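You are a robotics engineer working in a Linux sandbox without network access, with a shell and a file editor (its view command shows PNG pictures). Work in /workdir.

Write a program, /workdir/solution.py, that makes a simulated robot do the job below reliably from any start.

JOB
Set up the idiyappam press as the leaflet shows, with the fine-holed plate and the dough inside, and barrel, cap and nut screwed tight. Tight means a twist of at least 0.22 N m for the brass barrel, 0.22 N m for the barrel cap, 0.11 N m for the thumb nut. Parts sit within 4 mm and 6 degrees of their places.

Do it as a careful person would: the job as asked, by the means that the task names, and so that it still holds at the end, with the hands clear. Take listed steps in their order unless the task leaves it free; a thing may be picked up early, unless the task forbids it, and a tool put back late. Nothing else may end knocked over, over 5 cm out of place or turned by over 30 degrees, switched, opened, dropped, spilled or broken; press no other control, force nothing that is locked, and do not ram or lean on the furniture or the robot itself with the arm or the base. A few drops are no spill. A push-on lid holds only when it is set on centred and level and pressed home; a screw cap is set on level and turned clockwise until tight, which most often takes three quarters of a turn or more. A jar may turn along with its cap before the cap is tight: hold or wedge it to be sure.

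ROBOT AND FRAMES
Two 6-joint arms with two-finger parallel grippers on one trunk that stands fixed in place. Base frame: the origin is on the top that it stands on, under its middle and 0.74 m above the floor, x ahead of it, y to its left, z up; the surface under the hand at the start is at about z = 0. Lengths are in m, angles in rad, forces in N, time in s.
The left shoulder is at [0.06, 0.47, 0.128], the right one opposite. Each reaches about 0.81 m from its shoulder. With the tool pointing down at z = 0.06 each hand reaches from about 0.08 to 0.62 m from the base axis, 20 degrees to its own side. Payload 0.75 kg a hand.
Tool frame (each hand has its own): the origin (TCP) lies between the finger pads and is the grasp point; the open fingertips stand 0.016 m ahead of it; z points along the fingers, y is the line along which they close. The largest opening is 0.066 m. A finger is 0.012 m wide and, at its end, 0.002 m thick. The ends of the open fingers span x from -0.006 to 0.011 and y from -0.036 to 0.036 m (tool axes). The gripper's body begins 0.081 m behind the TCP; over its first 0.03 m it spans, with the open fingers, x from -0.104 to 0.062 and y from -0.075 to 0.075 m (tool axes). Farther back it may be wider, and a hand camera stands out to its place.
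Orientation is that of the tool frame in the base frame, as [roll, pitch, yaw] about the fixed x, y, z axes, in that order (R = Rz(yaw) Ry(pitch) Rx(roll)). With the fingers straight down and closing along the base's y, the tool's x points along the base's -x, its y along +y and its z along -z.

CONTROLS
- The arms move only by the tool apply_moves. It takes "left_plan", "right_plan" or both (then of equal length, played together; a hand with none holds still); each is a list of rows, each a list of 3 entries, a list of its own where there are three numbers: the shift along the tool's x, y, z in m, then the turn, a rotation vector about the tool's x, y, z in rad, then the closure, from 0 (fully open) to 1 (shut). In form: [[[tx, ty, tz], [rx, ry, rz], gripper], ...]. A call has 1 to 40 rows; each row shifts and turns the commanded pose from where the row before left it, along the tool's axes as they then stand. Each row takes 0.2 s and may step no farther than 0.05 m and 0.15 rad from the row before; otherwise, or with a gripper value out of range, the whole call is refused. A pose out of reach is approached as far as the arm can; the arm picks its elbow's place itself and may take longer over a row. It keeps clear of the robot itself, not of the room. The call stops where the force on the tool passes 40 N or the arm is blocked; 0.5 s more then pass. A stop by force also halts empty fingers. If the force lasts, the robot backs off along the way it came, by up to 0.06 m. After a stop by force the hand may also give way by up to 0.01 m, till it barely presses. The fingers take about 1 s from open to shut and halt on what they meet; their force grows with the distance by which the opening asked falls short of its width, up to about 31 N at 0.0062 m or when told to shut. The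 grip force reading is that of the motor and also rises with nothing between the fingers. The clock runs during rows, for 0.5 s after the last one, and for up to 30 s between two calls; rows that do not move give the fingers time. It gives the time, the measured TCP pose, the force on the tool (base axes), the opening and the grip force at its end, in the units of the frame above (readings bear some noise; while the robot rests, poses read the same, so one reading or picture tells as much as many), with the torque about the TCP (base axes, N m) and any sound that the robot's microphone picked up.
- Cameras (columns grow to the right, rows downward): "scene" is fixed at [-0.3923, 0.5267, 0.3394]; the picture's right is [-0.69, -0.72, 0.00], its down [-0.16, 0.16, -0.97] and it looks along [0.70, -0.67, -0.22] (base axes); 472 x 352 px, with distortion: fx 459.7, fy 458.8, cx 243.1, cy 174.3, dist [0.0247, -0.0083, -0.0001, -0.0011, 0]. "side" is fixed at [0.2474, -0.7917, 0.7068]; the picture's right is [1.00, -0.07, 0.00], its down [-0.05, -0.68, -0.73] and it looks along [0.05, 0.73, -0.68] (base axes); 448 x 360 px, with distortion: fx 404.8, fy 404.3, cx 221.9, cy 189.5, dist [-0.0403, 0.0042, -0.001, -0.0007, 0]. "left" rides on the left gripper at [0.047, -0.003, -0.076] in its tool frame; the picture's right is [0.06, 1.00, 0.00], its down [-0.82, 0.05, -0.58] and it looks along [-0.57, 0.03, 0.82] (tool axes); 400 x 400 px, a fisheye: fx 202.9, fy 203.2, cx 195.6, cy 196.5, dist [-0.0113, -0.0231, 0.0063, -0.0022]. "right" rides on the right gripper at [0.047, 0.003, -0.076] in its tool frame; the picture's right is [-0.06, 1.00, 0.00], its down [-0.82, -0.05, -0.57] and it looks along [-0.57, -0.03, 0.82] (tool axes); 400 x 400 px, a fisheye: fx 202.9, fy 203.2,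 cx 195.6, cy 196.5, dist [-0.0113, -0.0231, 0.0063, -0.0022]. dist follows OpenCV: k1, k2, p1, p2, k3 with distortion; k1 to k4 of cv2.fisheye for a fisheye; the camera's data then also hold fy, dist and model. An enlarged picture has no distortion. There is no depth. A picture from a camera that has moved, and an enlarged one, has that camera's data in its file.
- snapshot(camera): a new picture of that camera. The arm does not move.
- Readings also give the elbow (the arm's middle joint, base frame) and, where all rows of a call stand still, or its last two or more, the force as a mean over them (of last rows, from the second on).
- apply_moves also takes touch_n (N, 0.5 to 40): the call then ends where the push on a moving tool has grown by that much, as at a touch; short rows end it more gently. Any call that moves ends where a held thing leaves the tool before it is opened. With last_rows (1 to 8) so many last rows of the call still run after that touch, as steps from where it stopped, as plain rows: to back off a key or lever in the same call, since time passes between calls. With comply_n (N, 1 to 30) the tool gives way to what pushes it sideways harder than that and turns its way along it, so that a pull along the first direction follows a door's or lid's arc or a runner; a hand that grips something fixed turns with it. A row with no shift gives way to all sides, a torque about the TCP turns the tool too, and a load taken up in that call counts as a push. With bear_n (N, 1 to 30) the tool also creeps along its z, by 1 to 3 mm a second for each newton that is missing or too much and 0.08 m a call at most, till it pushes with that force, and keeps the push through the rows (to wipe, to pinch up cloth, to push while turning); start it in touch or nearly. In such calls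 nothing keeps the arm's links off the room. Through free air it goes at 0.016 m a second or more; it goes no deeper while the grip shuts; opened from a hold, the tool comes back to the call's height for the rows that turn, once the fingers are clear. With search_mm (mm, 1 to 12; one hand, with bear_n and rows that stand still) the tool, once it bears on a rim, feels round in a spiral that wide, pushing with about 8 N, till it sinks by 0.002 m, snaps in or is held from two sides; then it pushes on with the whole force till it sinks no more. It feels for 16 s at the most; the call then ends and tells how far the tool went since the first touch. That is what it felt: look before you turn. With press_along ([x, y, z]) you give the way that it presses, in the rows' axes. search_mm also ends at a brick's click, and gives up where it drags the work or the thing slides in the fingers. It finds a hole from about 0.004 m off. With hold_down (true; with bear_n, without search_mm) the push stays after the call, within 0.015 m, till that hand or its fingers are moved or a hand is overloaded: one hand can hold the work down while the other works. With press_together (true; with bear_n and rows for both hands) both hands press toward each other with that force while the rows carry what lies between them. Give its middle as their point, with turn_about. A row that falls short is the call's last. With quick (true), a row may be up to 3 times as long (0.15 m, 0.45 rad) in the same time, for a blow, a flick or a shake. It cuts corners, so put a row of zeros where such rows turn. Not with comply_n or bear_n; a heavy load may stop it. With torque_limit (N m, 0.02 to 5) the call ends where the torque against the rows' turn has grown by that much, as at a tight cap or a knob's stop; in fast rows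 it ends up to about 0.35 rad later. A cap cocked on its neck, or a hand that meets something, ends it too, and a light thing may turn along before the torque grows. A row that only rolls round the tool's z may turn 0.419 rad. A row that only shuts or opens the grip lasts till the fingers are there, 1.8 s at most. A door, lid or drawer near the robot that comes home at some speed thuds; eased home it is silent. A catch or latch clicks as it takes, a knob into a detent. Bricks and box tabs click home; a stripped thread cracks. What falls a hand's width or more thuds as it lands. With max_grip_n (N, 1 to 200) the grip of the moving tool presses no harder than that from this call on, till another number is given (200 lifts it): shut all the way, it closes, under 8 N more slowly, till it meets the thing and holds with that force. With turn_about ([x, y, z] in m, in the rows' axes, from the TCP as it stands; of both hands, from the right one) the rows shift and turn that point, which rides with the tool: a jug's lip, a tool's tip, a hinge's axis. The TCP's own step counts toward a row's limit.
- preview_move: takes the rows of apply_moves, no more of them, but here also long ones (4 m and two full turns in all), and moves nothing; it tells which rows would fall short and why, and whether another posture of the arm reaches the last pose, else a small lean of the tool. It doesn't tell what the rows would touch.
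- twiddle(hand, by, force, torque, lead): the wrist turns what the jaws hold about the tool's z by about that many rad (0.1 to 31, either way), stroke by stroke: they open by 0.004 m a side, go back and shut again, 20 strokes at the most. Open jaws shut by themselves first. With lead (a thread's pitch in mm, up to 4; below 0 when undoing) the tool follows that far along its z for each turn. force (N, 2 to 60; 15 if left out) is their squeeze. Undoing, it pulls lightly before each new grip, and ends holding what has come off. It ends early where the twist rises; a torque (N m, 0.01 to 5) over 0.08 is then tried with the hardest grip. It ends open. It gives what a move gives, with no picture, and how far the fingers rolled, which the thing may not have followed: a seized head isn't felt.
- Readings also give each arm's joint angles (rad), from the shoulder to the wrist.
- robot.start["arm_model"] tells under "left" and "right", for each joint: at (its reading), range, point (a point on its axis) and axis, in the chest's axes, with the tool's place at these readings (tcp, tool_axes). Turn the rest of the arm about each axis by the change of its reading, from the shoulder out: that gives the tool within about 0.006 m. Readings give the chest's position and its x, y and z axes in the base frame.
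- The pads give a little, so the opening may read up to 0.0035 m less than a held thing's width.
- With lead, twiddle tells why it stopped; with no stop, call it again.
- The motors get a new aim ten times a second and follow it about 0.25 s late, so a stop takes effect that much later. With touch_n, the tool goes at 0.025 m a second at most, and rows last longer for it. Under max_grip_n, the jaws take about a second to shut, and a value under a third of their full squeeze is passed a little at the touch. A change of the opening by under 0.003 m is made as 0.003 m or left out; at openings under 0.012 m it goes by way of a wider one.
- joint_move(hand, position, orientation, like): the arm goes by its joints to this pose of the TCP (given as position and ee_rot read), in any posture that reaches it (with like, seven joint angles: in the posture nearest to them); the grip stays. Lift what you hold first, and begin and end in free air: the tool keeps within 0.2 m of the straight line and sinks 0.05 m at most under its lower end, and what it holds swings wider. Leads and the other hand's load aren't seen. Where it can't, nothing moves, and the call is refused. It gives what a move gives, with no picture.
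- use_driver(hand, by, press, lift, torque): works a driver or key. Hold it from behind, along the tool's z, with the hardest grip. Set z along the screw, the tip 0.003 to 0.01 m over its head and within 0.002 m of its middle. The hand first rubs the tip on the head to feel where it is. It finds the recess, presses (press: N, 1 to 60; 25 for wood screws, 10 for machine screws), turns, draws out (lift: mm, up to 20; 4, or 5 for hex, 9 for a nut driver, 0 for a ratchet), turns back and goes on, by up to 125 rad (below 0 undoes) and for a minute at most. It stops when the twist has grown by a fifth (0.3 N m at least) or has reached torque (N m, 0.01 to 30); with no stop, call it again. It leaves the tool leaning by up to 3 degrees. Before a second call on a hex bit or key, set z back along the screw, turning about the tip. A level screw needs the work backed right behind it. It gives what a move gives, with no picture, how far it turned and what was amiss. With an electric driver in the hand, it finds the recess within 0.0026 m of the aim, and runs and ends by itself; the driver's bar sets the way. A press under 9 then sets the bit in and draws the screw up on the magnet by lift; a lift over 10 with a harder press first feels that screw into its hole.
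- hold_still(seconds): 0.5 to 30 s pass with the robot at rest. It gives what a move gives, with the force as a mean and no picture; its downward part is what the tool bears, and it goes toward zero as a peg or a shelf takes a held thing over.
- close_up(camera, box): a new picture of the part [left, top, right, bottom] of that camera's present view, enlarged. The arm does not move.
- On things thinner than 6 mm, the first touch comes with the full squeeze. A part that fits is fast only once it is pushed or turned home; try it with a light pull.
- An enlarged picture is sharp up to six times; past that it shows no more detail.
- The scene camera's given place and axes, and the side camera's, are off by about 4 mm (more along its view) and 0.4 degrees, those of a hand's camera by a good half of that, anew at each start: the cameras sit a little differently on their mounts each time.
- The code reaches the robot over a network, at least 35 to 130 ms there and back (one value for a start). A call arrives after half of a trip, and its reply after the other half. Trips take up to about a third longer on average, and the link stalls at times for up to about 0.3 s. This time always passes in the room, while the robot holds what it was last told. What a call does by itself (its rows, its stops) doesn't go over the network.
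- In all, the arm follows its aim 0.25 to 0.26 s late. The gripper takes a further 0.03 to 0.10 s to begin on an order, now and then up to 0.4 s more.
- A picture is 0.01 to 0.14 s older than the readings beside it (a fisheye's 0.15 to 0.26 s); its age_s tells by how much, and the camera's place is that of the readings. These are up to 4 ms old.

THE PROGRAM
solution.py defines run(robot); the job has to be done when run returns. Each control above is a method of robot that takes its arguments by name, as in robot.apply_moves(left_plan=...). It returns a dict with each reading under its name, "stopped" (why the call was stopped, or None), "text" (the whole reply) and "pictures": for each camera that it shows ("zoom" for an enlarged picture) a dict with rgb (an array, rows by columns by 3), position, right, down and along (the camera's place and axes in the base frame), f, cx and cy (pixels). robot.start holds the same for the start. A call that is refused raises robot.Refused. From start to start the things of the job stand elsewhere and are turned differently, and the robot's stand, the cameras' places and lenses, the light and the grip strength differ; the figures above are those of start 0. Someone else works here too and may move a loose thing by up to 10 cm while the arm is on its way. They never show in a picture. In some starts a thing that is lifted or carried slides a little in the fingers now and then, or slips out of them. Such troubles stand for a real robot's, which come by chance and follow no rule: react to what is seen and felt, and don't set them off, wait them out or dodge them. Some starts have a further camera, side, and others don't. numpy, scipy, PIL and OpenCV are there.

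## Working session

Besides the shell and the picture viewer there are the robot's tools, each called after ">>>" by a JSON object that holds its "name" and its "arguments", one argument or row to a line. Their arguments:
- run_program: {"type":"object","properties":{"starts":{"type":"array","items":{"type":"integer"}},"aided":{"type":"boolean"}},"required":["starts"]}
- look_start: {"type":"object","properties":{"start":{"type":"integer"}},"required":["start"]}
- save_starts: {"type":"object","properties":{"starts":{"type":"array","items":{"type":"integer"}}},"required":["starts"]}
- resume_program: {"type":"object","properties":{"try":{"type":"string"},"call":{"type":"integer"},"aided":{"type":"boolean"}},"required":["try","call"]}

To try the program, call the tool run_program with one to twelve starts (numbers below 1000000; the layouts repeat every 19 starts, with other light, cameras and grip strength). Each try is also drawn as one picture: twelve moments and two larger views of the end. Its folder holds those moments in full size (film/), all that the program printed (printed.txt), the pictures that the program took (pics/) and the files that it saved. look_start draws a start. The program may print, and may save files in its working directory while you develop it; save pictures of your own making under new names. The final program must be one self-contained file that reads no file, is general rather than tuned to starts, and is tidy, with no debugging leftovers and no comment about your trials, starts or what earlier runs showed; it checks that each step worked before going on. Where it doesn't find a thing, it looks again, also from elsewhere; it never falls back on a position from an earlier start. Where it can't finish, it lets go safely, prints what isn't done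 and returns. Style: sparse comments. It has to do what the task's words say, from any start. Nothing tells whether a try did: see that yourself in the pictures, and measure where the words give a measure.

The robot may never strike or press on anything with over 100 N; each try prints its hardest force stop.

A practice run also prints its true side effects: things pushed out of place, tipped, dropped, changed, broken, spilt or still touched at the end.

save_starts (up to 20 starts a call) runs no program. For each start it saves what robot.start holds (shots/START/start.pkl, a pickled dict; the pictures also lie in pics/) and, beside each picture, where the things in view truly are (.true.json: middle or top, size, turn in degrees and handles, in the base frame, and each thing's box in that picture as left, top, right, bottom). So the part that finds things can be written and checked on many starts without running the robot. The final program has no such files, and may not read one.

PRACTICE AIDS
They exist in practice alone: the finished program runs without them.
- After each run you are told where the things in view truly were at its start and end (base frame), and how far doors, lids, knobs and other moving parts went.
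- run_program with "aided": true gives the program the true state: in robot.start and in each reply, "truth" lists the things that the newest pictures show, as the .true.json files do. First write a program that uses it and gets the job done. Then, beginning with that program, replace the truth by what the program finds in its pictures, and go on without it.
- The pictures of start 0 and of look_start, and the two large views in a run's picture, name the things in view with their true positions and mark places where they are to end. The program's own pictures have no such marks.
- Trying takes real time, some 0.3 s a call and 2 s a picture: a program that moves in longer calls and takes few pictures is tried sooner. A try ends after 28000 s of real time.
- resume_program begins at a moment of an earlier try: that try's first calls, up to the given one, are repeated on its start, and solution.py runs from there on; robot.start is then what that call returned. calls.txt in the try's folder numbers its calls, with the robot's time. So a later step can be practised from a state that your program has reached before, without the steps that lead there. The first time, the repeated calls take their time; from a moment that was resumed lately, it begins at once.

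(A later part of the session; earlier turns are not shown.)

```bash
cd /workdir; cat src/d_view.py src/e_arm.py
```

```text
# ---------------------------------------------------------------- pictures

# Convex pieces of the finger on the +y side, y counted from its pad.
FINGER = [np.array(piece) * MM for piece in (
    [(8.5, 0, 16), (-1.3, 0, 16), (8.5, 2, 16), (-1.3, 2, 16), (19.5, 6, -37), (19.5, 25, -37), (-27, 7, -55)],
    [(22, 7, -40), (26, 7, -50), (26, 32, -50), (24, 32, -60), (24, 7, -60), (20, 32, -37), (-27, 7, -55),
     (-13, 6, -71), (10, 32, -71)])]
FINGERTIP = np.array([(-10.6, 2.46, -10), (-1.29, -0.15, 15.62), (8.52, -0.06, 15.87), (8.37, 1.53, 16.29),
                      (13.7, 12.9, -10)])
FINE = (3, 2, 1.4, 1, 0.8)
WIDE = (12, 8, 5, *FINE)


def finger_pieces(width):
    return [(piece + [0, width / 2, 0]) * [1, side, 1] for piece in FINGER for side in (-1, 1)]


def paint(picture, pieces, value):
    """Fills the convex hull of each set of pixels."""
    for uv in pieces:
        cv2.fillConvexPoly(picture, cv2.convexHull(np.clip(uv * 8, -3e5, 3e5).astype(np.int32)), value, shift=3)
    return picture


def without_cast(rgb):
    """The picture with its greyish parts made grey."""
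    greyish = rgb[(rgb.max(2) > 0.2) & (rgb.min(2) > 0.7 * rgb.max(2))]
    if greyish.size < 0.1 * rgb.size:
        return rgb
    grey = np.median(greyish, 0)
    return rgb * grey.mean() / grey


class View:
    """A hand camera's picture, with the arm's joint angles and opening at that time."""

    def __init__(self, picture, arm):
        self.rgb, self.arm, self.q, self.width = picture["rgb"], arm, arm.q, arm.width
        self.size = np.array(self.rgb.shape[1::-1])
        self.focal = np.array([picture["f"], picture.get("fy", picture["f"])])
        self.middle = np.array([picture["cx"], picture["cy"]])
        self.fisheye = np.array(picture["dist"]) if picture.get("model") == "fisheye" else None
        rgb = picture["rgb"].astype(np.float32) / 255
        self.lab = cv2.GaussianBlur(cv2.cvtColor(rgb, cv2.COLOR_RGB2Lab), (0, 0), 0.7)
        self.gx, self.gy = cv2.Scharr(self.lab, -1, 1, 0) / 32, cv2.Scharr(self.lab, -1, 0, 1) / 32
        self.place()
        hue, saturation, value = cv2.split(cv2.cvtColor(without_cast(rgb), cv2.COLOR_RGB2HSV))
        brass = (saturation > 0.42) & (value > 0.1) & (hue > 30) & (hue < 65)
        wood = (saturation > 0.28) & (value > 0.12) & (hue > 5) & (hue <= 30)
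        light = self.lab[..., 0]
        table = np.percentile(light[self.free], 40) if self.free.any() else 0
        nearby = cv2.medianBlur(light.astype(np.uint8), min(int(self.focal[0] / 4) * 2 + 1, 255))
        self.colours = {"brass": brass, "wood": wood, "warm": brass | wood,
                        "pale": (light > table + 14) & (saturation < 0.3),
                        "steel": (light > np.maximum(nearby + 4, table + 9)) & (saturation < 0.3),
                        "white": (light > np.maximum(nearby + 17, table + 24)) & (saturation < 0.3)}

    def place(self):
        """Sets the camera's pose and the mask of usable pixels from the arm's present calibration."""
        self.tool = self.arm.tool_at(self.q)
        self.T = self.tool @ self.arm.mount
        self.eye = self.T[:3, 3]
        fingers = [self.project(apply(self.tool, corners)) for corners in finger_pieces(self.width)]
        free = paint(np.ones(self.rgb.shape[:2], np.uint8), fingers, 0)
        free = cv2.erode(free, np.ones((3, 3), np.uint8), iterations=int(2 + self.focal[0] / 100))
        self.free = free > 0
        if self.fisheye is not None:
            rows, columns = np.indices(free.shape)
            self.free &= (np.hypot(columns - self.middle[0], rows - self.middle[1]) < 205) & (rows < 340)

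    def project(self, P):
        P = (P - self.eye) @ self.T[:3, :3]
        if self.fisheye is None:
            return P[:, :2] / np.maximum(P[:, 2:], MM) * self.focal + self.middle
        r = np.hypot(P[:, 0], P[:, 1]) + 1e-12
        angle = np.minimum(np.arctan2(r, P[:, 2]), 1.5)
        bent = angle * np.polyval(np.r_[self.fisheye[::-1], 1], angle ** 2)
        return P[:, :2] * (bent / r)[:, None] * self.focal + self.middle

    def rays(self, uv):
        xy = (uv - self.middle) / self.focal
        if self.fisheye is not None:
            xy = cv2.fisheye.undistortPoints(xy[None], np.eye(3), self.fisheye)[0]
        return unit(np.c_[xy, np.ones(len(xy))]) @ self.T[:3, :3].T

    def at_height(self, uv, z):
        rays = self.rays(np.reshape(uv, (-1, 2)))
        return self.eye + rays * (z - self.eye[2]) / np.minimum(rays[:, 2:], -1e-3)

    def sample(self, mask, uv):
        inside = ((uv > 3) & (uv < self.size - 4)).all(1)
        u, v = np.where(inside[:, None], uv, 0).round().astype(int).T
        return inside * mask[v, u]

    def edges_near(self, P, tangents, reach):
        """For each point, the offsets and strengths of the picture's edges that run along its tangent."""
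        uv = self.project(P)
        along = unit(self.project(P + tangents * 1e-4) - uv)
        across = along[:, ::-1] * [1, -1]
        d = np.arange(-reach, reach + 0.1, 0.5)
        gx = gy = 0
        for k in (-1.2, 0, 1.2):
            where = (uv[:, None] + d[:, None] * across[:, None] + k * along[:, None]).astype(np.float32)
            gx = gx + cv2.remap(self.gx, where, None, cv2.INTER_CUBIC) / 3
            gy = gy + cv2.remap(self.gy, where, None, cv2.INTER_CUBIC) / 3
        slope, stray = (norm(gx * e[:, 0, None, None] + gy * e[:, 1, None, None], axis=2) for e in (across, along))
        a, b, c = slope[:, :-2], slope[:, 1:-1], slope[:, 2:]
        peak = np.where((b > a) & (b >= c) & (b > 2 * stray[:, 1:-1]), b, 0)
        offset = d[1:-1] + 0.25 * (a - c) / np.minimum(a - 2 * b + c, -1e-6)
        best = np.argsort(-peak, 1)[:, :4]
        peak = np.take_along_axis(peak, best, 1)
        return uv, across, np.take_along_axis(offset, best, 1), peak ** 2 / (peak ** 2 + 4)

    def visible_edges(self, shape, T, hiders):
        step = 5 * norm(apply(T, shape.middle) - self.eye) / self.focal[0]
        X, tangents, normals, weights = shape.edges(apply(inverse(T), self.eye), step)
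        P = apply(T, X + 0.15 * MM * normals)
        seen = self.sample(self.free, self.project(P))
        for other, S in [(shape, T), *hiders]:
            seen[seen] = other.hit(S, P[seen], self.eye - P[seen]) > 1
        return X[seen], tangents[seen], weights[seen]


class Fit:
    """Moves a shape till its edges lie on those in the views.

    spread is how far it may stray from the guess, in shifts and turns along the given axes.
    """

    def __init__(self, views, shape, guess, spread, hiders=(), blurs=FINE, axes=np.eye(3)):
        self.T, self.quality = guess, 0.0
        root = np.kron(np.eye(2), axes) / spread
        for blur in blurs:
            found = [edges for edges in (self.edges(view, shape, hiders, blur) for view in views) if edges]
            if not found:
                self.quality = 0.0
                return
            J, weights, offsets, strengths = (np.concatenate(column) for column in zip(*found))
            step, back = np.zeros(6), gap(guess, self.T)
            prior = root @ root.T * max(weights.sum() / 10, 1)  # the edge points' errors go together
            for _ in range(8):
                vote = strengths * np.exp(-0.5 * ((offsets - (J @ step)[:, None]) / blur) ** 2)
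                total = vote.sum(1)
                trust = weights * total / (total + 0.15)
                weighted = J * trust[:, None] / blur ** 2
                self.information = J.T @ weighted
                wanted = (vote * offsets).sum(1) / (total + 1e-9)
                step = np.linalg.solve(self.information + prior, weighted.T @ wanted + prior @ back)
            self.T, self.quality = nudge(self.T, step), trust.sum() / weights.sum()

    def edges(self, view, shape, hiders, blur):
        """How the shape's visible edge points move across the picture with its pose, and the edges near them."""
        X, tangents, weights = view.visible_edges(shape, self.T, hiders)
        if len(X) < 6:
            return None
        P = apply(self.T, X)
        uv, across, offsets, strengths = view.edges_near(P, tangents @ self.T[:3, :3].T, int(2.5 * blur + 2))
        G = np.stack([((view.project(P + e * 1e-5) - uv) * across).sum(1) / 1e-5 for e in np.eye(3)], 1)
        return np.c_[G, np.cross(P - self.T[:3, 3], G)], weights, offsets, strengths


def best_fit(views, shape, guess, spread, hiders=(), axes=np.eye(3), good=0.7):
    """Fits from the guess and from poses round it, till one fit is good."""
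    steps = np.kron(np.eye(2), axes) * spread
    loosest = [steps[:, i] for i in np.argsort(-norm(steps, axis=0) * ([1] * 3 + [shape.radius] * 2 + [0]))[:3]]
    tries = [(0, FINE), (0, WIDE[2:]), (0, WIDE)] + [(k * d, WIDE[1:]) for d in loosest for k in (-0.6, 0.6)]
    best = None
    for step, blurs in tries:
        fit = Fit(views, shape, nudge(guess, step + np.zeros(6)), spread, hiders, blurs, axes)
        if best is None or fit.quality > best.quality:
            best = fit
        if best.quality > good:
            break
    return best


# ---------------------------------------------------------------- arms

UPPER_ARM, FOREARM, HAND, ELBOW_BEND = 0.3059, 0.300, 0.1997, 0.196
JOINT_LOW = np.array([-1.3, -1.75, 0.45, -2.98, 0.15, -2.98])
JOINT_HIGH = np.array([1.322, 1.17, 3.0, 2.98, 2.16, 2.98])
SLACK = np.array([0.025, 0.05, 0.2, 0.12, 0.12, 0.12])
LEEWAY = np.array([0.015, 0.02, 0.13, 0.03, 0.01, 0.03])
DOWN = rot_y(np.pi)
SPIRAL = [radius * MM * rot_z(k * np.pi / 4)[0] for k, radius in enumerate([*np.linspace(0.8, 2.6, 22), 1.3, 0])]


def camera_pose(picture):
    axes = np.array([picture["right"], picture["down"], picture["along"]]).T
    return pose(picture["position"], Rotation.from_matrix(axes).as_matrix())


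class Arm:
    """One arm. Joint angles are as read; tool poses are true ones, by way of the calibration."""

    def __init__(self, robot, side):
        self.robot, self.side, self.sign = robot, side, 1 if side == "right" else -1
        self.shoulder = np.array([0.06, -0.47 * self.sign, 0.128])
        self.offsets = np.zeros(6)
        self.aim, self.mate = None, None
        self.lead, self.trim = np.zeros(6), np.zeros(6)
        self.closure, self.load, self.in_hand, self.taken_from = 0.0, None, None, None
        self.read(robot.start)
        self.lens = robot.start["pictures"][side]
        self.mount, self.seen_mount = inverse(self.tool) @ camera_pose(self.lens), None

    def chain(self, q):
        """Elbow, wrist and tool pose at the joint angles q."""
        base = rot_z(self.sign * q[0])
        fore = base @ rot_y(q[1] + q[2])
        elbow = self.shoulder + UPPER_ARM * (base @ rot_y(q[1] + ELBOW_BEND))[:, 2]
        wrist = elbow + FOREARM * fore[:, 2]
        R = fore @ rot_z(self.sign * q[3]) @ rot_y(q[4]) @ rot_z(self.sign * q[5])
        return elbow, wrist, pose(wrist + HAND * R[:, 2], R)

    def angles(self, T):
        w = T[:3, 3] - HAND * T[:3, 2] - self.shoulder
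        c = np.clip((w @ w - UPPER_ARM ** 2 - FOREARM ** 2) / (2 * UPPER_ARM * FOREARM), -1, 1)
        bend = np.arccos(c)
        rise = np.arctan2(np.hypot(w[0], w[1]), w[2]) - np.arctan2(FOREARM * np.sin(bend), UPPER_ARM + FOREARM * c)
        M = (rot_z(heading(w)) @ rot_y(rise + bend)).T @ T[:3, :3]
        return np.array([self.sign * heading(w), rise - ELBOW_BEND, bend + ELBOW_BEND,
                         self.sign * heading(M[:, 2]), lean(M), self.sign * np.arctan2(M[2, 1], -M[2, 0])])

    def tool_at(self, q):
        return self.chain(q + self.offsets)[2]

    def reach(self, T, slack=1.0):
        """The joint angles for the tool pose T, or None. Plans keep some slack; a motion may use the leeway too."""
        q, margin = self.angles(T) - self.offsets, slack * SLACK if slack else -LEEWAY
        if ((q > JOINT_LOW + margin) & (q < JOINT_HIGH - margin)).all():
            return np.r_[q[0].clip(JOINT_LOW[0], JOINT_HIGH[0]), q[1:]]  # the first joint has no more to give
        return None

    def read(self, reply):
        self.reply = reply
        R = Rotation.from_euler("xyz", reply[self.side + "_ee_rot"]).as_matrix()
        self.q = self.angles(pose(reply[self.side + "_position"], R))
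        self.tool = self.tool_at(self.q)
        self.width = reply[self.side + "_gripper_width"]
        if self.load:
            self.load.T = self.tool @ self.in_hand

    def holding(self, T):
        """The tool pose that has the load at T."""
        return T @ inverse(self.in_hand)

    def pull(self, q):
        """How far the command has to lie beyond q to make up for sag and friction."""
        fore = FOREARM * np.sin(q[1] + q[2])
        span = fore + UPPER_ARM * np.sin(q[1] + ELBOW_BEND)
        sag = np.array([0, -38 * span, -27 * fore, 0, 0, 0])
        friction = np.array([2.5, 3 + 22 * abs(span), 5.2, 2.5, 2.8, 2])
        return (sag + friction * self.lead) * 1e-3 + self.trim

    def take_aim(self):
        """Puts the commanded pose, unknown after a stop, where the arm stands."""
        self.lead = np.zeros(6)
        q = self.q + self.pull(self.q)
        aim = self.chain(q)[2]
        self.read(self.robot.joint_move(
            hand=self.side, position=aim[:3, 3].tolist(), like=np.insert(q, 2, 0).tolist(),
            orientation=Rotation.from_matrix(aim[:3, :3]).as_euler("xyz").tolist()))
        self.aim = aim

    def plan(self, steps):
        return {self.side + "_plan": [[S[:3, 3].tolist(), rot_log(S[:3, :3]).tolist(), self.closure] for S in steps]}

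    def is_allowed(self, poses):
        """Whether the robot, which keeps clear of itself by its own measure, would take the tool through the poses."""
        path = [self.reach(T, 0) for T in poses]
        if any(q is None for q in path):
            return False
        aims = [self.aim] + [self.chain(q + self.pull(q))[2] for q in path]
        reply = self.robot.preview_move(**self.plan(inverse(A) @ B for A, B in zip(aims, aims[1:])))
        return "fall short" not in reply["text"]

    def play(self, steps, **options):
        """Plays steps in the tool's frame; tells whether the call was stopped."""
        aim, self.aim = self.aim, None
        for i in range(0, len(steps), 40):
            self.read(self.robot.apply_moves(**self.plan(steps[i:i + 40]), **options))
            if self.reply["stopped"] or "out of reach" in self.reply["text"]:
                self.mate.aim = None
                return True
        if aim is not None:
            self.aim = functools.reduce(np.matmul, steps, aim)
        return False

    def follow(self, path, rest=0, free=True):
        """Goes through the postures; in free air, what it misses the last one by is learnt."""
        if self.aim is None:
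            self.take_aim()
        aims, last = [self.aim], self.q
        for q in path:
            self.lead = np.clip(self.lead + (q - last) / 0.002, -1, 1)
            last = q
            aims += line(aims[-1], self.chain(q + self.pull(q))[2], 0.048)
        stopped = self.play([inverse(A) @ B for A, B in zip(aims, aims[1:])] + [np.eye(4)] * rest)
        if stopped or np.abs(last - self.q)[:3].max() > 0.08:
            self.aim = None
            raise Trouble(f"the {self.side} arm fell short ({self.reply['stopped'] or 'no reason given'})")
        if self.load and not self.load.fills(self.width):
            raise Trouble(f"the {self.load.name} has slipped out of the fingers")
        if free:
            self.learn(last, 0.3)

    def learn(self, q, share):
        self.trim += share * np.clip(q - self.q, -0.02, 0.02)

    def relax(self):
        """Eases the command, so that the arm neither pushes nor creeps."""
        if self.aim is None:
            return self.take_aim()
        self.lead = np.zeros(6)
        self.follow([self.q], free=False)

    def roll(self, angle, step, pitch=0.0, push=0.0, **options):
        """Turns the tool clockwise about its own axis, along a thread; tells whether it was stopped."""
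        n = int(abs(angle) / step) + 1
        turns = [pose(pitch * angle / (2 * np.pi * n) * UP, rot_z(angle / n))] * n
        return self.play([pose(push * UP)] + turns, **options)

    def trace(self, poses, **options):
        path = [self.reach(T, 0) for T in poses]
        if any(q is None for q in path) or np.abs(np.diff([self.q] + path, axis=0)).max() > 0.6:
            raise Trouble(f"the {self.side} arm cannot go straight to its place")
        self.follow(path, **options)

    def slide(self, T, step=0.015, **options):
        self.trace(line(self.tool, T, step), **options)

    def settle(self, T, within, tries=6):
        """Moves to T and corrects till the tool is that near to it, sideways."""
        for _ in range(tries):
            self.slide(T)
            miss = gap(T, self.tool)
            if norm(miss[:3] * [1, 1, 0.5]) < within:
                break

    def feel_round(self, T):
        self.trace([shifted(T, shift) for shift in SPIRAL], rest=1, free=False)

    def drag(self, shift, lift):
        """Slides what is gripped over the table, lifted so high or bearing a part of it; gives how far it went."""
        start, axes = self.tool, [1, 1, bool(lift)]
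        aim = shifted(start, 0.006 * UP)
        self.trace([aim], free=False)
        for goal in (lift * UP, shift + lift * UP):
            for _ in range(int(norm(goal) / 0.008) + 5):
                left = (goal - gap(self.tool, start)[:3]) * axes
                if norm(left) < 0.003:
                    break
                aim = shifted(aim, left * min(0.8, 0.008 / norm(left)))
                self.trace([aim], free=False)
        moved = gap(self.tool, start)[:3] * [1, 1, 0]
        self.trace(line(aim, shifted(start, moved), 0.004), free=False)
        self.relax()
        return moved

    def open_to(self, width, rest=0):
        self.closure = float(np.clip(1 - width / OPENING, 0, 1))
        self.play([np.eye(4)] * (1 + rest))

    def shut(self, force):
        self.closure = 1.0
        self.play([np.eye(4)] * 3, max_grip_n=force)

    def snapshot(self):
        return View(self.robot.snapshot(camera=self.side)["pictures"][self.side], self)

    def sight(self, q, P):
        """The share of the points that the camera sees from the posture q, past the fingers and the load."""
        view = View(self.lens, self)
        view.q = q
        view.place()
        clear = self.load.shape.hit(view.tool @ self.in_hand, P, view.eye - P) > 1
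        return np.mean(clear & view.sample(view.free, view.project(P)))

    def close_up(self, points, border):
        """An enlarged picture of the points and a border round them."""
        whole = View(self.lens, self)
        uv = whole.project(points)
        border = border * whole.focal[0] / norm(points.mean(0) - whole.eye)
        low = np.clip(uv.min(0) - border, 0, whole.size - 30)
        high = np.clip(uv.max(0) + border, low + 30, whole.size)
        reply = self.robot.close_up(camera=self.side, box=[int(v) for v in (*low, *high)])
        return View(reply["pictures"]["zoom"], self)
```

```bash
cd /workdir; cat src/f_room.py; cat dev/o_dev.py; cat dev/off.py; cat dev/o_t.py
```

```text
# ---------------------------------------------------------------- keeping clear

FINGER_BOXES = np.array([[(-7, 0, 6), (12, 4, 15)], [(-15, 0, -12), (15, 10, 6)], [(-19, 1, -23), (18, 15, -12)],
                         [(-25, 1, -35), (21, 19, -23)], [(-38, 4, -81), (29, 34, -35)]]) * MM
BODY_BOXES = np.array([[(-38, -80, -118), (38, 80, -77)], [(-110, -40, -115), (66, 40, -77)],
                       [(-125, -45, -165), (66, 45, -115)], [(30, -25, -95), (72, 25, -60)]]) * MM
BODY_CORNERS = np.array([c for box in BODY_BOXES for c in itertools.product(*box.T)])
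BODY_POINTS = Shape(*(Block(*box / MM) for box in BODY_BOXES), grain=30).points
POST = Shape(rod((0, 0, 0), (0, 0, 50), 52), rod((0, 0, 50), (0, 0, 110), 38), rod((0, 0, 100), (-190, 0, 600), 22),
             grain=18).points
PEDESTAL = Shape(rod((0, 0, 0), (0, 0, 15), 105), rod((0, 0, 15), (0, 0, 90), 68), grain=22).points
COLUMN, COLUMN_RADIUS = np.arange(-0.1, 0.03, 0.02)[:, None] * UP, 0.085  # under a shoulder; its hand is kept off
LINK_RADIUS = 0.045


def box_distance(P, boxes):
    if not len(P):
        return 1.0
    outside = np.maximum(np.maximum(boxes[:, 0] - P[:, None], P[:, None] - boxes[:, 1]), 0)
    return np.sqrt((outside ** 2).sum(2).min())


def link_distance(P, a, b):
    t = np.clip((P - a) @ (b - a) / ((b - a) @ (b - a)), 0, 1)
    return norm(P - a - t[:, None] * (b - a), axis=1).min() - LINK_RADIUS


def arm_points(arm):
    elbow, wrist, T = arm.chain(arm.q)
    joints = [arm.shoulder, elbow, wrist, backed(T, 0.16)[:3, 3]]
    links = [rod(a / MM, b / MM, LINK_RADIUS / MM) for a, b in zip(joints, joints[1:])]
    hand = np.concatenate([BODY_POINTS, *finger_pieces(arm.width)])
    return np.r_[Shape(*links, grain=35).points, apply(arm.tool, hand)]


class Room:
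    """What one arm has to keep clear of."""

    def __init__(self, arm, others, things, wall):
        self.arm, self.wall = arm, wall
        robot = [POST, *map(arm_points, others)] + [PEDESTAL + arm.shoulder * [1, side, 0] for side in (-1, 1)]
        self.points = np.concatenate(robot + [apply(thing.T, thing.shape.points) for thing in things])

    def hand_gap(self, T, width):
        P = (self.points - T[:3, 3]) @ T[:3, :3]
        P = P[(np.abs(P - [-0.025, 0, -0.07]) < [0.14, 0.125, 0.135]).all(1)]
        beside = np.c_[P[:, 0], np.abs(P[:, 1]) - width / 2, P[:, 2]]
        body = apply(T, BODY_CORNERS)
        lowest = apply(T, np.concatenate(FINGER) * [1, 0, 1])[:, 2].min() - abs(T[2, 1]) * (width / 2 + 3 * MM)
        return min(box_distance(P, BODY_BOXES), box_distance(beside, FINGER_BOXES), lowest + 2 * MM,
                   body[:, 2].min(), self.wall - body[:, 0].max(), 0.04)

    def load_gap(self, shape, T):
        P = (self.points - T[:3, 3]) @ T[:3, :3]
        P = P[norm(P - shape.middle, axis=1) < shape.radius + 0.04]
        return min(shape.tree.query(P)[0].min(initial=1) - 2 * MM, 0.04)

    def gap(self, q, width, in_hand=None):
        """The least distance from the arm at q, and what it carries, to anything else."""
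        elbow, wrist, as_read = self.arm.chain(q)
        T = self.arm.tool_at(q)
        least = min(self.hand_gap(T, width), link_distance(self.points, elbow, wrist),
                    link_distance(self.points, wrist, backed(T, 0.16)[:3, 3]),
                    box_distance(apply(inverse(as_read), self.arm.shoulder + COLUMN), BODY_BOXES) - COLUMN_RADIUS)
        if in_hand is not None:
            shape, S = self.arm.load.shape, T @ in_hand
            least = min(least, self.load_gap(shape, S), apply(S, shape.points)[:, 2].min())
        return least

    def raised(self, q, height, aside=0):
        """A posture like q with the tool at least that high, drawn in toward the shoulder where it has to be."""
        T = self.arm.tool_at(q)
        inward = unit((self.arm.shoulder - T[:3, 3]) * [1, 1, 0])
        for pull_in in (0, 0.03, 0.07, 0.12):
            higher = self.arm.reach(shifted(T, max(height - T[2, 3], 0) * UP + pull_in * inward + aside), 0.3)
            if higher is not None and np.abs(higher - q).max() < 1.2:
                return higher
        return q

    def spaced(self, corners, step):
        path = []
        for a, b in zip(corners, corners[1:]):
            middle = self.arm.chain((a + b) / 2)[2]
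            d = np.abs(gap(self.arm.chain(a)[2], middle)) + np.abs(gap(self.arm.chain(b)[2], middle))
            n = int(max(norm(d[:3]) / step, norm(d[3:]) / 0.11, np.abs(b - a).max() / 0.14)) + 1
            if np.abs(b - a).max() > 1e-6:
                path += [a + (b - a) * k / n for k in range(1, n + 1)]
        return path or [corners[-1]]

    def route(self, goal):
        """The clearest of some ways to the posture goal."""
        arm = self.arm
        start, measure = arm.q, lambda q: self.gap(q, arm.width, arm.in_hand)
        ends = min(measure(start), measure(goal))
        ways = [[start, self.raised(start, height), self.raised(goal, height), goal]
                for height in (0.15, 0.19, 0.23, 0.27, 0.31)]
        for a, b in [way[1:3] for way in ways[::2]]:
            drawn_in = [np.r_[q[0], -0.35, 1.75, 0, 1.74, q[5]] for q in (a, b)]
            ways += [[start, a, drawn_in[0], b, goal], [start, a, drawn_in[1], b, goal],
                     [start, a, *drawn_in, b, goal]]
        a, b = ways[3][1:3]
        for aside in 0.1 * circle(1, 1):
            out, back = ([self.raised(q, 0, aside / 2), self.raised(q, 0.27, aside)] for q in (start, goal))
            ways += [[start, out[1], b, goal], [start, a, back[1], goal],
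                     [start, *out, b, goal], [start, a, *back[::-1], goal]]
        ways.insert(0 if apart(arm.tool, arm.tool_at(goal)) < 0.06 else 5, [start, goal])
        best, best_gap = None, min(0.006, 0.5 * ends)
        for way in ways:
            path = self.spaced(way, 0.03 if arm.load else 0.04)
            least = 1.0
            for q in self.spaced(way, 0.015):
                near_end = min(np.abs(q - start).max(), np.abs(q - goal).max())
                least = min(least, measure(q) + max(0.02 - ends, 0) * max(1 - near_end / 0.12, 0))
                if least <= best_gap:
                    break
            else:
                best, best_gap = path, least
                if least > 0.018:
                    break
        if best is None:
            raise Trouble(f"there is no clear way for the {arm.side} arm")
        return best
import pickle, os, time, traceback, glob
np.set_printoptions(suppress=True,linewidth=200,precision=2)
NM={'stand':'press stand','plate rest':'plate rest','barrel':'brass barrel','cap':'barrel cap','plunger':'brass plunger','nut':'thumb nut','handle':'cross handle','dough':'dough roll','fine-holed plate':'fine-holed plate','leaflet':'leaflet','saucer':'steel saucer'}
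RESUME=None; RB=None; LOGF=None; DEPTH=[0]; JOB=None
class Log:
    def __init__(s,robot,n=0): s.r=robot; s.n=n; s.log=[]; s.start=robot.start; s.Refused=robot.Refused; s.truth={}; s.t=0; s._add('start',{},robot.start)
    def _add(s,n,k,r):
        d={a:b for a,b in r.items() if a!='pictures'}; d['pictures']={}; d['call']=s.n; s.t=r.get('time_s',s.t)
        for t in r.get('truth') or []: s.truth[t['name']]=t
        for c,p in r.get('pictures',{}).items():
            f=sorted((x for x in os.listdir('pics') if x.endswith('_'+c+'.png')),key=lambda x:int(x.split('_')[0]))
            d['pictures'][c]=dict({a:b for a,b in p.items() if a!='rgb'},file=f[-1] if f else None); p['file']=f[-1] if f else None
        s.log.append((n,k,d))
        if r.get('stopped') or 'out of reach' in r.get('text','') or any(w in r.get('text','').lower() for w in('sound','heard')): say('!!',extra(r))
    def __getattr__(s,n):
        if n.startswith('__'): raise AttributeError(n)
        def f(**k):
            s.n+=1
            try: r=getattr(s.r,n)(**k)
            except s.Refused as e: say('REFUSED',n,e); raise
            s._add(n,k,r); return r
        return f
    def save(s): pickle.dump(s.log,open('log.pkl','wb'))
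def say(*a):
    if LOGF: print(f'{RB.n:4d} {RB.t:4.0f} '+' '*DEPTH[0],*a,file=LOGF,flush=True)
def state(J):
    K=J.kit; ix=lambda t:None if t is None else K.things.index(t)
    return dict(T=[t.T for t in K.things],n=RB.n,calibrated=J.calibrated,lists={k:[ix(t) for t in getattr(J,k)] for k in('fitted','to_do','tight')},
        arms=[dict({k:v for k,v in a.__dict__.items() if k not in('robot','load','reply','mate')},load=ix(a.load),reply={k:v for k,v in a.reply.items() if k!='pictures'}) for a in J.arms])
def ckpt(J,name):
    pickle.dump(state(J),open(f'ck_{RB.n}.pkl','wb')); say(f'== {name}: ck_{RB.n}')
def restore(cls,robot,path):
    s=pickle.load(open(path,'rb')); robot.n=s['n']; robot.start=dict(robot.start,**{k:v for a in s['arms'] for k,v in a['reply'].items() if k not in robot.start}); robot.start['pictures']={a['side']:a['lens'] for a in s['arms']}
    J=cls(robot); K=J.kit
    for t,T in zip(K.things,s['T']): t.T=T
    for k,v in s['lists'].items(): setattr(J,k,[K.things[i] for i in v])
    J.calibrated=s['calibrated']
    for a,d in zip(J.arms,s['arms']): a.__dict__.update(d); a.load=None if d['load'] is None else K.things[d['load']]
    return J
def errs(J,only=None):
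    out=[]
    for t in J.kit.things:
        if only and t not in only: continue
        if t.T is None: out.append(t.name[:7]+' NONE'); continue
        if t.name in NM and NM[t.name] in RB.truth:
            W=RB.truth[NM[t.name]]; out.append(f'{t.name[:7]} {((t.centre()-W["centre"])*1e3).round().astype(int)}')
        else: out.append(f'{t.name[:7]} {(t.centre()*1e3).round().astype(int)}')
    return ' '.join(out)
def overlay(v,items,name=None,k=1):
    im=cv2.resize(v.rgb[:,:,::-1].copy(),None,fx=k,fy=k,interpolation=cv2.INTER_CUBIC)
    for i,(shape,T) in enumerate(items):
        X=v.visible_edges(shape,T,[h for j,h in enumerate(items) if j!=i])[0]
        for u in v.project(apply(T,X)) if len(X) else []:
            u=np.round((u+0.5)*k-0.5).astype(int); im[u[1],u[0]]=(255,0,255); im[u[1],u[0]+1]=(255,255,0)
    if name: cv2.imwrite(name,im)
    return im
def rd(arm):
    r=arm.reply; s=arm.side; return f"F{np.array(r[s+'_ft_force'])} M{np.array(r[s+'_moment'])} w{arm.width*1e3:.1f} g{r[s+'_grip_force']} stop={r['stopped']}"
def tr(name):
    t=RB.truth.get(NM.get(name,name)); return '' if t is None else f"true {t['centre']} yaw {t['yaw']} tilt {t['tilt']}"
def extra(r):
    return ' | '.join(l for l in r['text'].split('\n') if not l.startswith(('left_','right_','chest','time_s')))[:400]
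SC=np.array([1e3,1e3,1e3,57.3,57.3,57.3])
def brief(x):
    if isinstance(x,Arm): return x.side
    if isinstance(x,Thing): return x.name[:7]
    if isinstance(x,np.ndarray) and x.shape==(4,4): return f'{(x[:3,3]*1e3).round().astype(int)}L{lean(x)/DEG:.0f}'.replace('  ',' ')
    if isinstance(x,(float,np.floating)): return f'{x:.4f}'
    if isinstance(x,(tuple,list)): return '('+','.join(map(brief,x[:4]))+')'
    if isinstance(x,(dict,Room,View)): return '.'
    return str(x)
_best_fit=best_fit
def best_fit(views,shape,guess,*a,**k):
    f=_best_fit(views,shape,guess,*a,**k); t=next((t for t in JOB.kit.things if t.shape is shape),JOB.kit.dough if len(shape.solids)==1 else JOB.kit.stand); W=RB.truth.get(NM.get(t.name))
    say(f'fit {t.name[:7]} q{f.quality:.2f} d',(gap(f.T,guess)*SC).round(1),'at',(f.T[:3,3]*1e3).round(1),f'L{lean(f.T)/DEG:.1f}','' if W is None else f'err {((t.centre(f.T)-W["centre"])*1e3).round(1)}')
    overlay(views[0],[(shape,f.T)],f'v{RB.n:04d}.jpg'); return f
def traced(owner,name,after=None,before=None):
    g=getattr(owner,name) if owner else globals()[name]
    def f(*a,**k):
        shown=a[1:] if owner and owner is not Arm else a
        if before: before(*a)
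        say(name,*[brief(x) for x in shown]); DEPTH[0]+=1; t=time.process_time()
        try: r=g(*a,**k)
        except Trouble as e: say('x',e); raise
        finally: DEPTH[0]-=1
        t=time.process_time()-t
        if r is not None or after: say('->',name,'' if r is None else brief(r),after(*a) if after else '')
        return r
    if owner: setattr(owner,name,f)
    else: globals()[name]=f
for _n in('draw_out','put_down','set_aside','free_hands','pick','put_on','is_seated','turn_handle','look_round','screw','screw_against','place_stand','make_way','slide_stand','calibrate','find_press','find_on_press'):
    traced(Job,_n)
traced(Job,'recover',before=lambda J,p:ckpt(J,'recover'))
traced(Job,'take_stock',lambda J,p:errs(J))
traced(Job,'search',lambda J,v,t:errs(J,[t])+' '+brief(t.T)+' '+tr(t.name))
traced(Job,'set_nut_on'); traced(Job,'line_up_handle',lambda J:f'sunk {J.sunk()*1e3:.1f} '+tr('plunger')); traced(Job,'handle_height',lambda J,a:f'nut {a.load.T[2,3]*1e3:.1f}')
_vfs=Job.view_from_sides
def vfs(J,thing,spot):
    n=RB.n; V=_vfs(J,thing,spot); say('spot',spot,'views',len(V)); ckpt(J,f'viewed from {n}'); return V
Job.view_from_sides=vfs
traced(Job,'mount',lambda J,p:tr(p.name),lambda J,p:ckpt(J,'mount '+p.name))
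traced(Job,'tighten',lambda J,p:tr(p.name),lambda J,p:ckpt(J,'tighten '+p.name))
traced(Job,'close_on',lambda J,a,p:f'w{a.width*1e3:.1f}')
traced(Job,'stroke',lambda J,a,p,*_:tr(p.name)+f' z{a.tool[2,3]*1e3:.1f}')
traced(Job,'lower',lambda J,a,T,*_:f'left {(gap(a.load.T,T)*SC).round(1)}')
traced(None,'hole_count')
traced(Job,'insert',before=lambda J,a,p,T:say('entry',(gap(p.T,T)*SC).round(1)))
_trace=Arm.trace
def _tr(a,poses,**k):
    if len(poses)==len(SPIRAL) and a.load and k.get('rest')==1 and norm(poses[0][:3,3]-poses[-1][:3,3])<0.001:
        z=a.tool[2,3]; _trace(a,poses,**k); say(f'wiggle {(z-poses[-1][2,3])*1e3:.1f}>{(a.tool[2,3]-poses[-1][2,3])*1e3:.1f} at {a.load.T[2,3]*1e3:.0f}')
    else: _trace(a,poses,**k)
Arm.trace=_tr
_next_hop=next_hop
def next_hop(part,*a,**k):
    r=_next_hop(part,*a,**k)
    if r is None: say('hop none'); return r
    arm,G,stop=r; say('hop',part.name[:7],arm.side,'tilt',round(np.arccos(np.clip(-G[2,2],-1,1))/DEG),None if stop is None else brief(stop[0])); return r
def go(J):
    J.work(); print('left to do:',[p.name for p in J.to_do],f'calls {RB.n} t {RB.t:.0f} cpu {time.process_time():.0f}')
def run(robot):
    global RB,LOGF,JOB
    RB=Log(robot); LOGF=open('log.txt','w')
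    try:
        JOB=restore(Job,RB,RESUME) if RESUME else Job(RB)
        go(JOB)
    except Exception: print(traceback.format_exc()[-1200:])
    finally: RB.save()
def reread(J,n):
    RB.n=n
    for a in J.arms: a.read(RB.start); a.aim=None; a.closure=float(np.clip(1-a.width/OPENING,0,1))
def yaws(tag,*names):
    RB.snapshot(camera='scene'); print(tag,' '.join(f"{n} {RB.truth[NM[n]]['yaw']:.0f} z{RB.truth[NM[n]]['centre'][2]}" for n in names))
import sys,glob,pickle,json,time; sys.path.insert(0,'/workdir/dev')
for _f in sorted(glob.glob('/workdir/src/*.py')): exec(compile(open(_f).read(),_f,'exec'))
from mont import mont
np.set_printoptions(suppress=True,linewidth=200,precision=2)
SURVEYS=['010_start19']+sorted(f.split('/')[-1] for f in glob.glob('/workdir/runs/011_*'))
def pic(run,p): return dict(p,rgb=cv2.imread(f'/workdir/runs/{run}/pics/'+p['file'])[:,:,::-1].copy())
class Fake:
    def __init__(s,run):
        s.log=pickle.load(open(f'/workdir/runs/{run}/log.pkl','rb')); s.start=dict(s.log[0][2]); s.start['pictures']={c:pic(run,p) for c,p in s.start['pictures'].items()}
def survey(run):
    rb=Fake(run); A={h:Arm(rb,h) for h in('left','right')}; rec,truth=pickle.load(open(f'/workdir/runs/{run}/rec.pkl','rb')); V={}
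    for h,kind,q,w,p in rec:
        a=A[h]; a.q=q; a.width=w; V.setdefault(kind,[]).append(View(pic(run,list(p.values())[0]),a))
    return rb,A,V,truth
def true_pose(t):
    T=pose(t['centre'],rot_z(t['yaw']*DEG)@rot_y((t.get('tilt') or 0)*DEG)); return T@pose((0,0,-t['size'][2]/2))
def draw(v,items,k=2,mask=True):
    im=v.rgb[:,:,::-1].copy()
    if mask:
        e=cv2.morphologyEx(v.free.astype(np.uint8),cv2.MORPH_GRADIENT,np.ones((2,2),np.uint8))>0; im[e]=(0,200,0)
    im=cv2.resize(im,None,fx=k,fy=k,interpolation=cv2.INTER_CUBIC)
    for shape,T in items:
        X=v.visible_edges(shape,T,[])[0]
        for u in v.project(apply(T,X)):
            u=np.round((u+0.5)*k-0.5).astype(int); im[u[1],u[0]]=(255,0,255); im[u[1],u[0]+1]=(255,255,0)
    return im
class Dummy:
    def __init__(s,start): s.start=start
def load(run,ck,want=lambda n,kind:True):
    """views of a dev run, by call number"""
    s=pickle.load(open('/workdir/runs/'+ck,'rb')); log=pickle.load(open(f'/workdir/runs/{run}/log.pkl','rb')); A={}
    for d in s['arms']:
        a=Arm.__new__(Arm); a.__dict__.update(d); a.load=None; A[d['side']]=a
    V={}
    for n,k,r in log:
        for h,a in A.items():
            if h+'_position' in r: a.read(r)
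        if n in('close_up','snapshot') and want(r['call'],n): V[r['call']]=View(pic(run,list(r['pictures'].values())[0]),A[k['camera']])
    K=Kit()
    for t,T in zip(K.things,s['T']): t.T=T
    return V,K,A,log
NM={'stand':'press stand','plate rest':'plate rest','barrel':'brass barrel','cap':'barrel cap','plunger':'brass plunger','nut':'thumb nut','handle':'cross handle','dough':'dough roll','fine-holed plate':'fine-holed plate','leaflet':'leaflet','saucer':'steel saucer'}
def layout(s):
    T={}
    for f in glob.glob(f'/workdir/shots/{s}/pics/*.true.json'):
        for t in json.load(open(f))['things']: T[t['name']]=t
    if s==10: T=pickle.load(open('/workdir/runs/011_start29/rec.pkl','rb'))[1]
    J=Job(Dummy(pickle.load(open(f'/workdir/shots/{s}/start.pkl','rb')))); K=J.kit
    for t in K.things:
        if t.name in NM: t.T=true_pose(T[NM[t.name]])
    for t,n in zip(K.spares,('slotted plate','star plate')): t.T=true_pose(T[n])
    for a in J.arms: a.q=a.reach(pose((0.3,-0.5*a.sign,0.25),DOWN)); a.tool=a.tool_at(a.q)
    return J
def note(*a): pass
def topview(J,extra=(),k=600):
    im=np.full((int(0.85*k),int(1.2*k),3),255,np.uint8); px=lambda p:(int((0.6-p[1])*k),int((0.75-p[0])*k))
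    for t in J.known():
        for p in apply(t.T,t.shape.points): cv2.circle(im,px(p),1,(0,140,200) if t.colour=='brass' else (90,90,90),-1)
    for a in J.arms:
        cv2.circle(im,px(a.shoulder),5,(0,0,0),-1); cv2.circle(im,px(a.shoulder),int(0.5*k),(200,200,200),1)
    for p,c in extra: cv2.circle(im,px(p),3,c,-1)
    return im
def job_at(ck):
    s=pickle.load(open('/workdir/runs/'+ck,'rb')); J=Job(Dummy(pickle.load(open('/workdir/shots/0/start.pkl','rb')))); K=J.kit
    for t,T in zip(K.things,s['T']): t.T=T
    J.fitted=[K.things[i] for i in s['fitted']]
    for a,d in zip(J.arms,s['arms']): a.__dict__.update(d); a.load=None if d['load'] is None else K.things[d['load']]
    return J
def job_at(ck):
    s=pickle.load(open('/workdir/runs/'+ck,'rb')); J=Job(Dummy(pickle.load(open('/workdir/shots/0/start.pkl','rb')))); K=J.kit
    for t,T in zip(K.things,s['T']): t.T=T
    for k,v in s['lists'].items(): setattr(J,k,[K.things[i] for i in v])
    for a,d in zip(J.arms,s['arms']): a.__dict__.update(d); a.load=None if d['load'] is None else K.things[d['load']]
    return J
def go(J):
    reread(J,259); J.recover(J.to_do[0]); J.work(); print([p.name for p in J.to_do])
def run(robot,_run=run):
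    global RESUME
    RESUME='/workdir/runs/080_start86/ck_251.pkl'; _run(robot)
```

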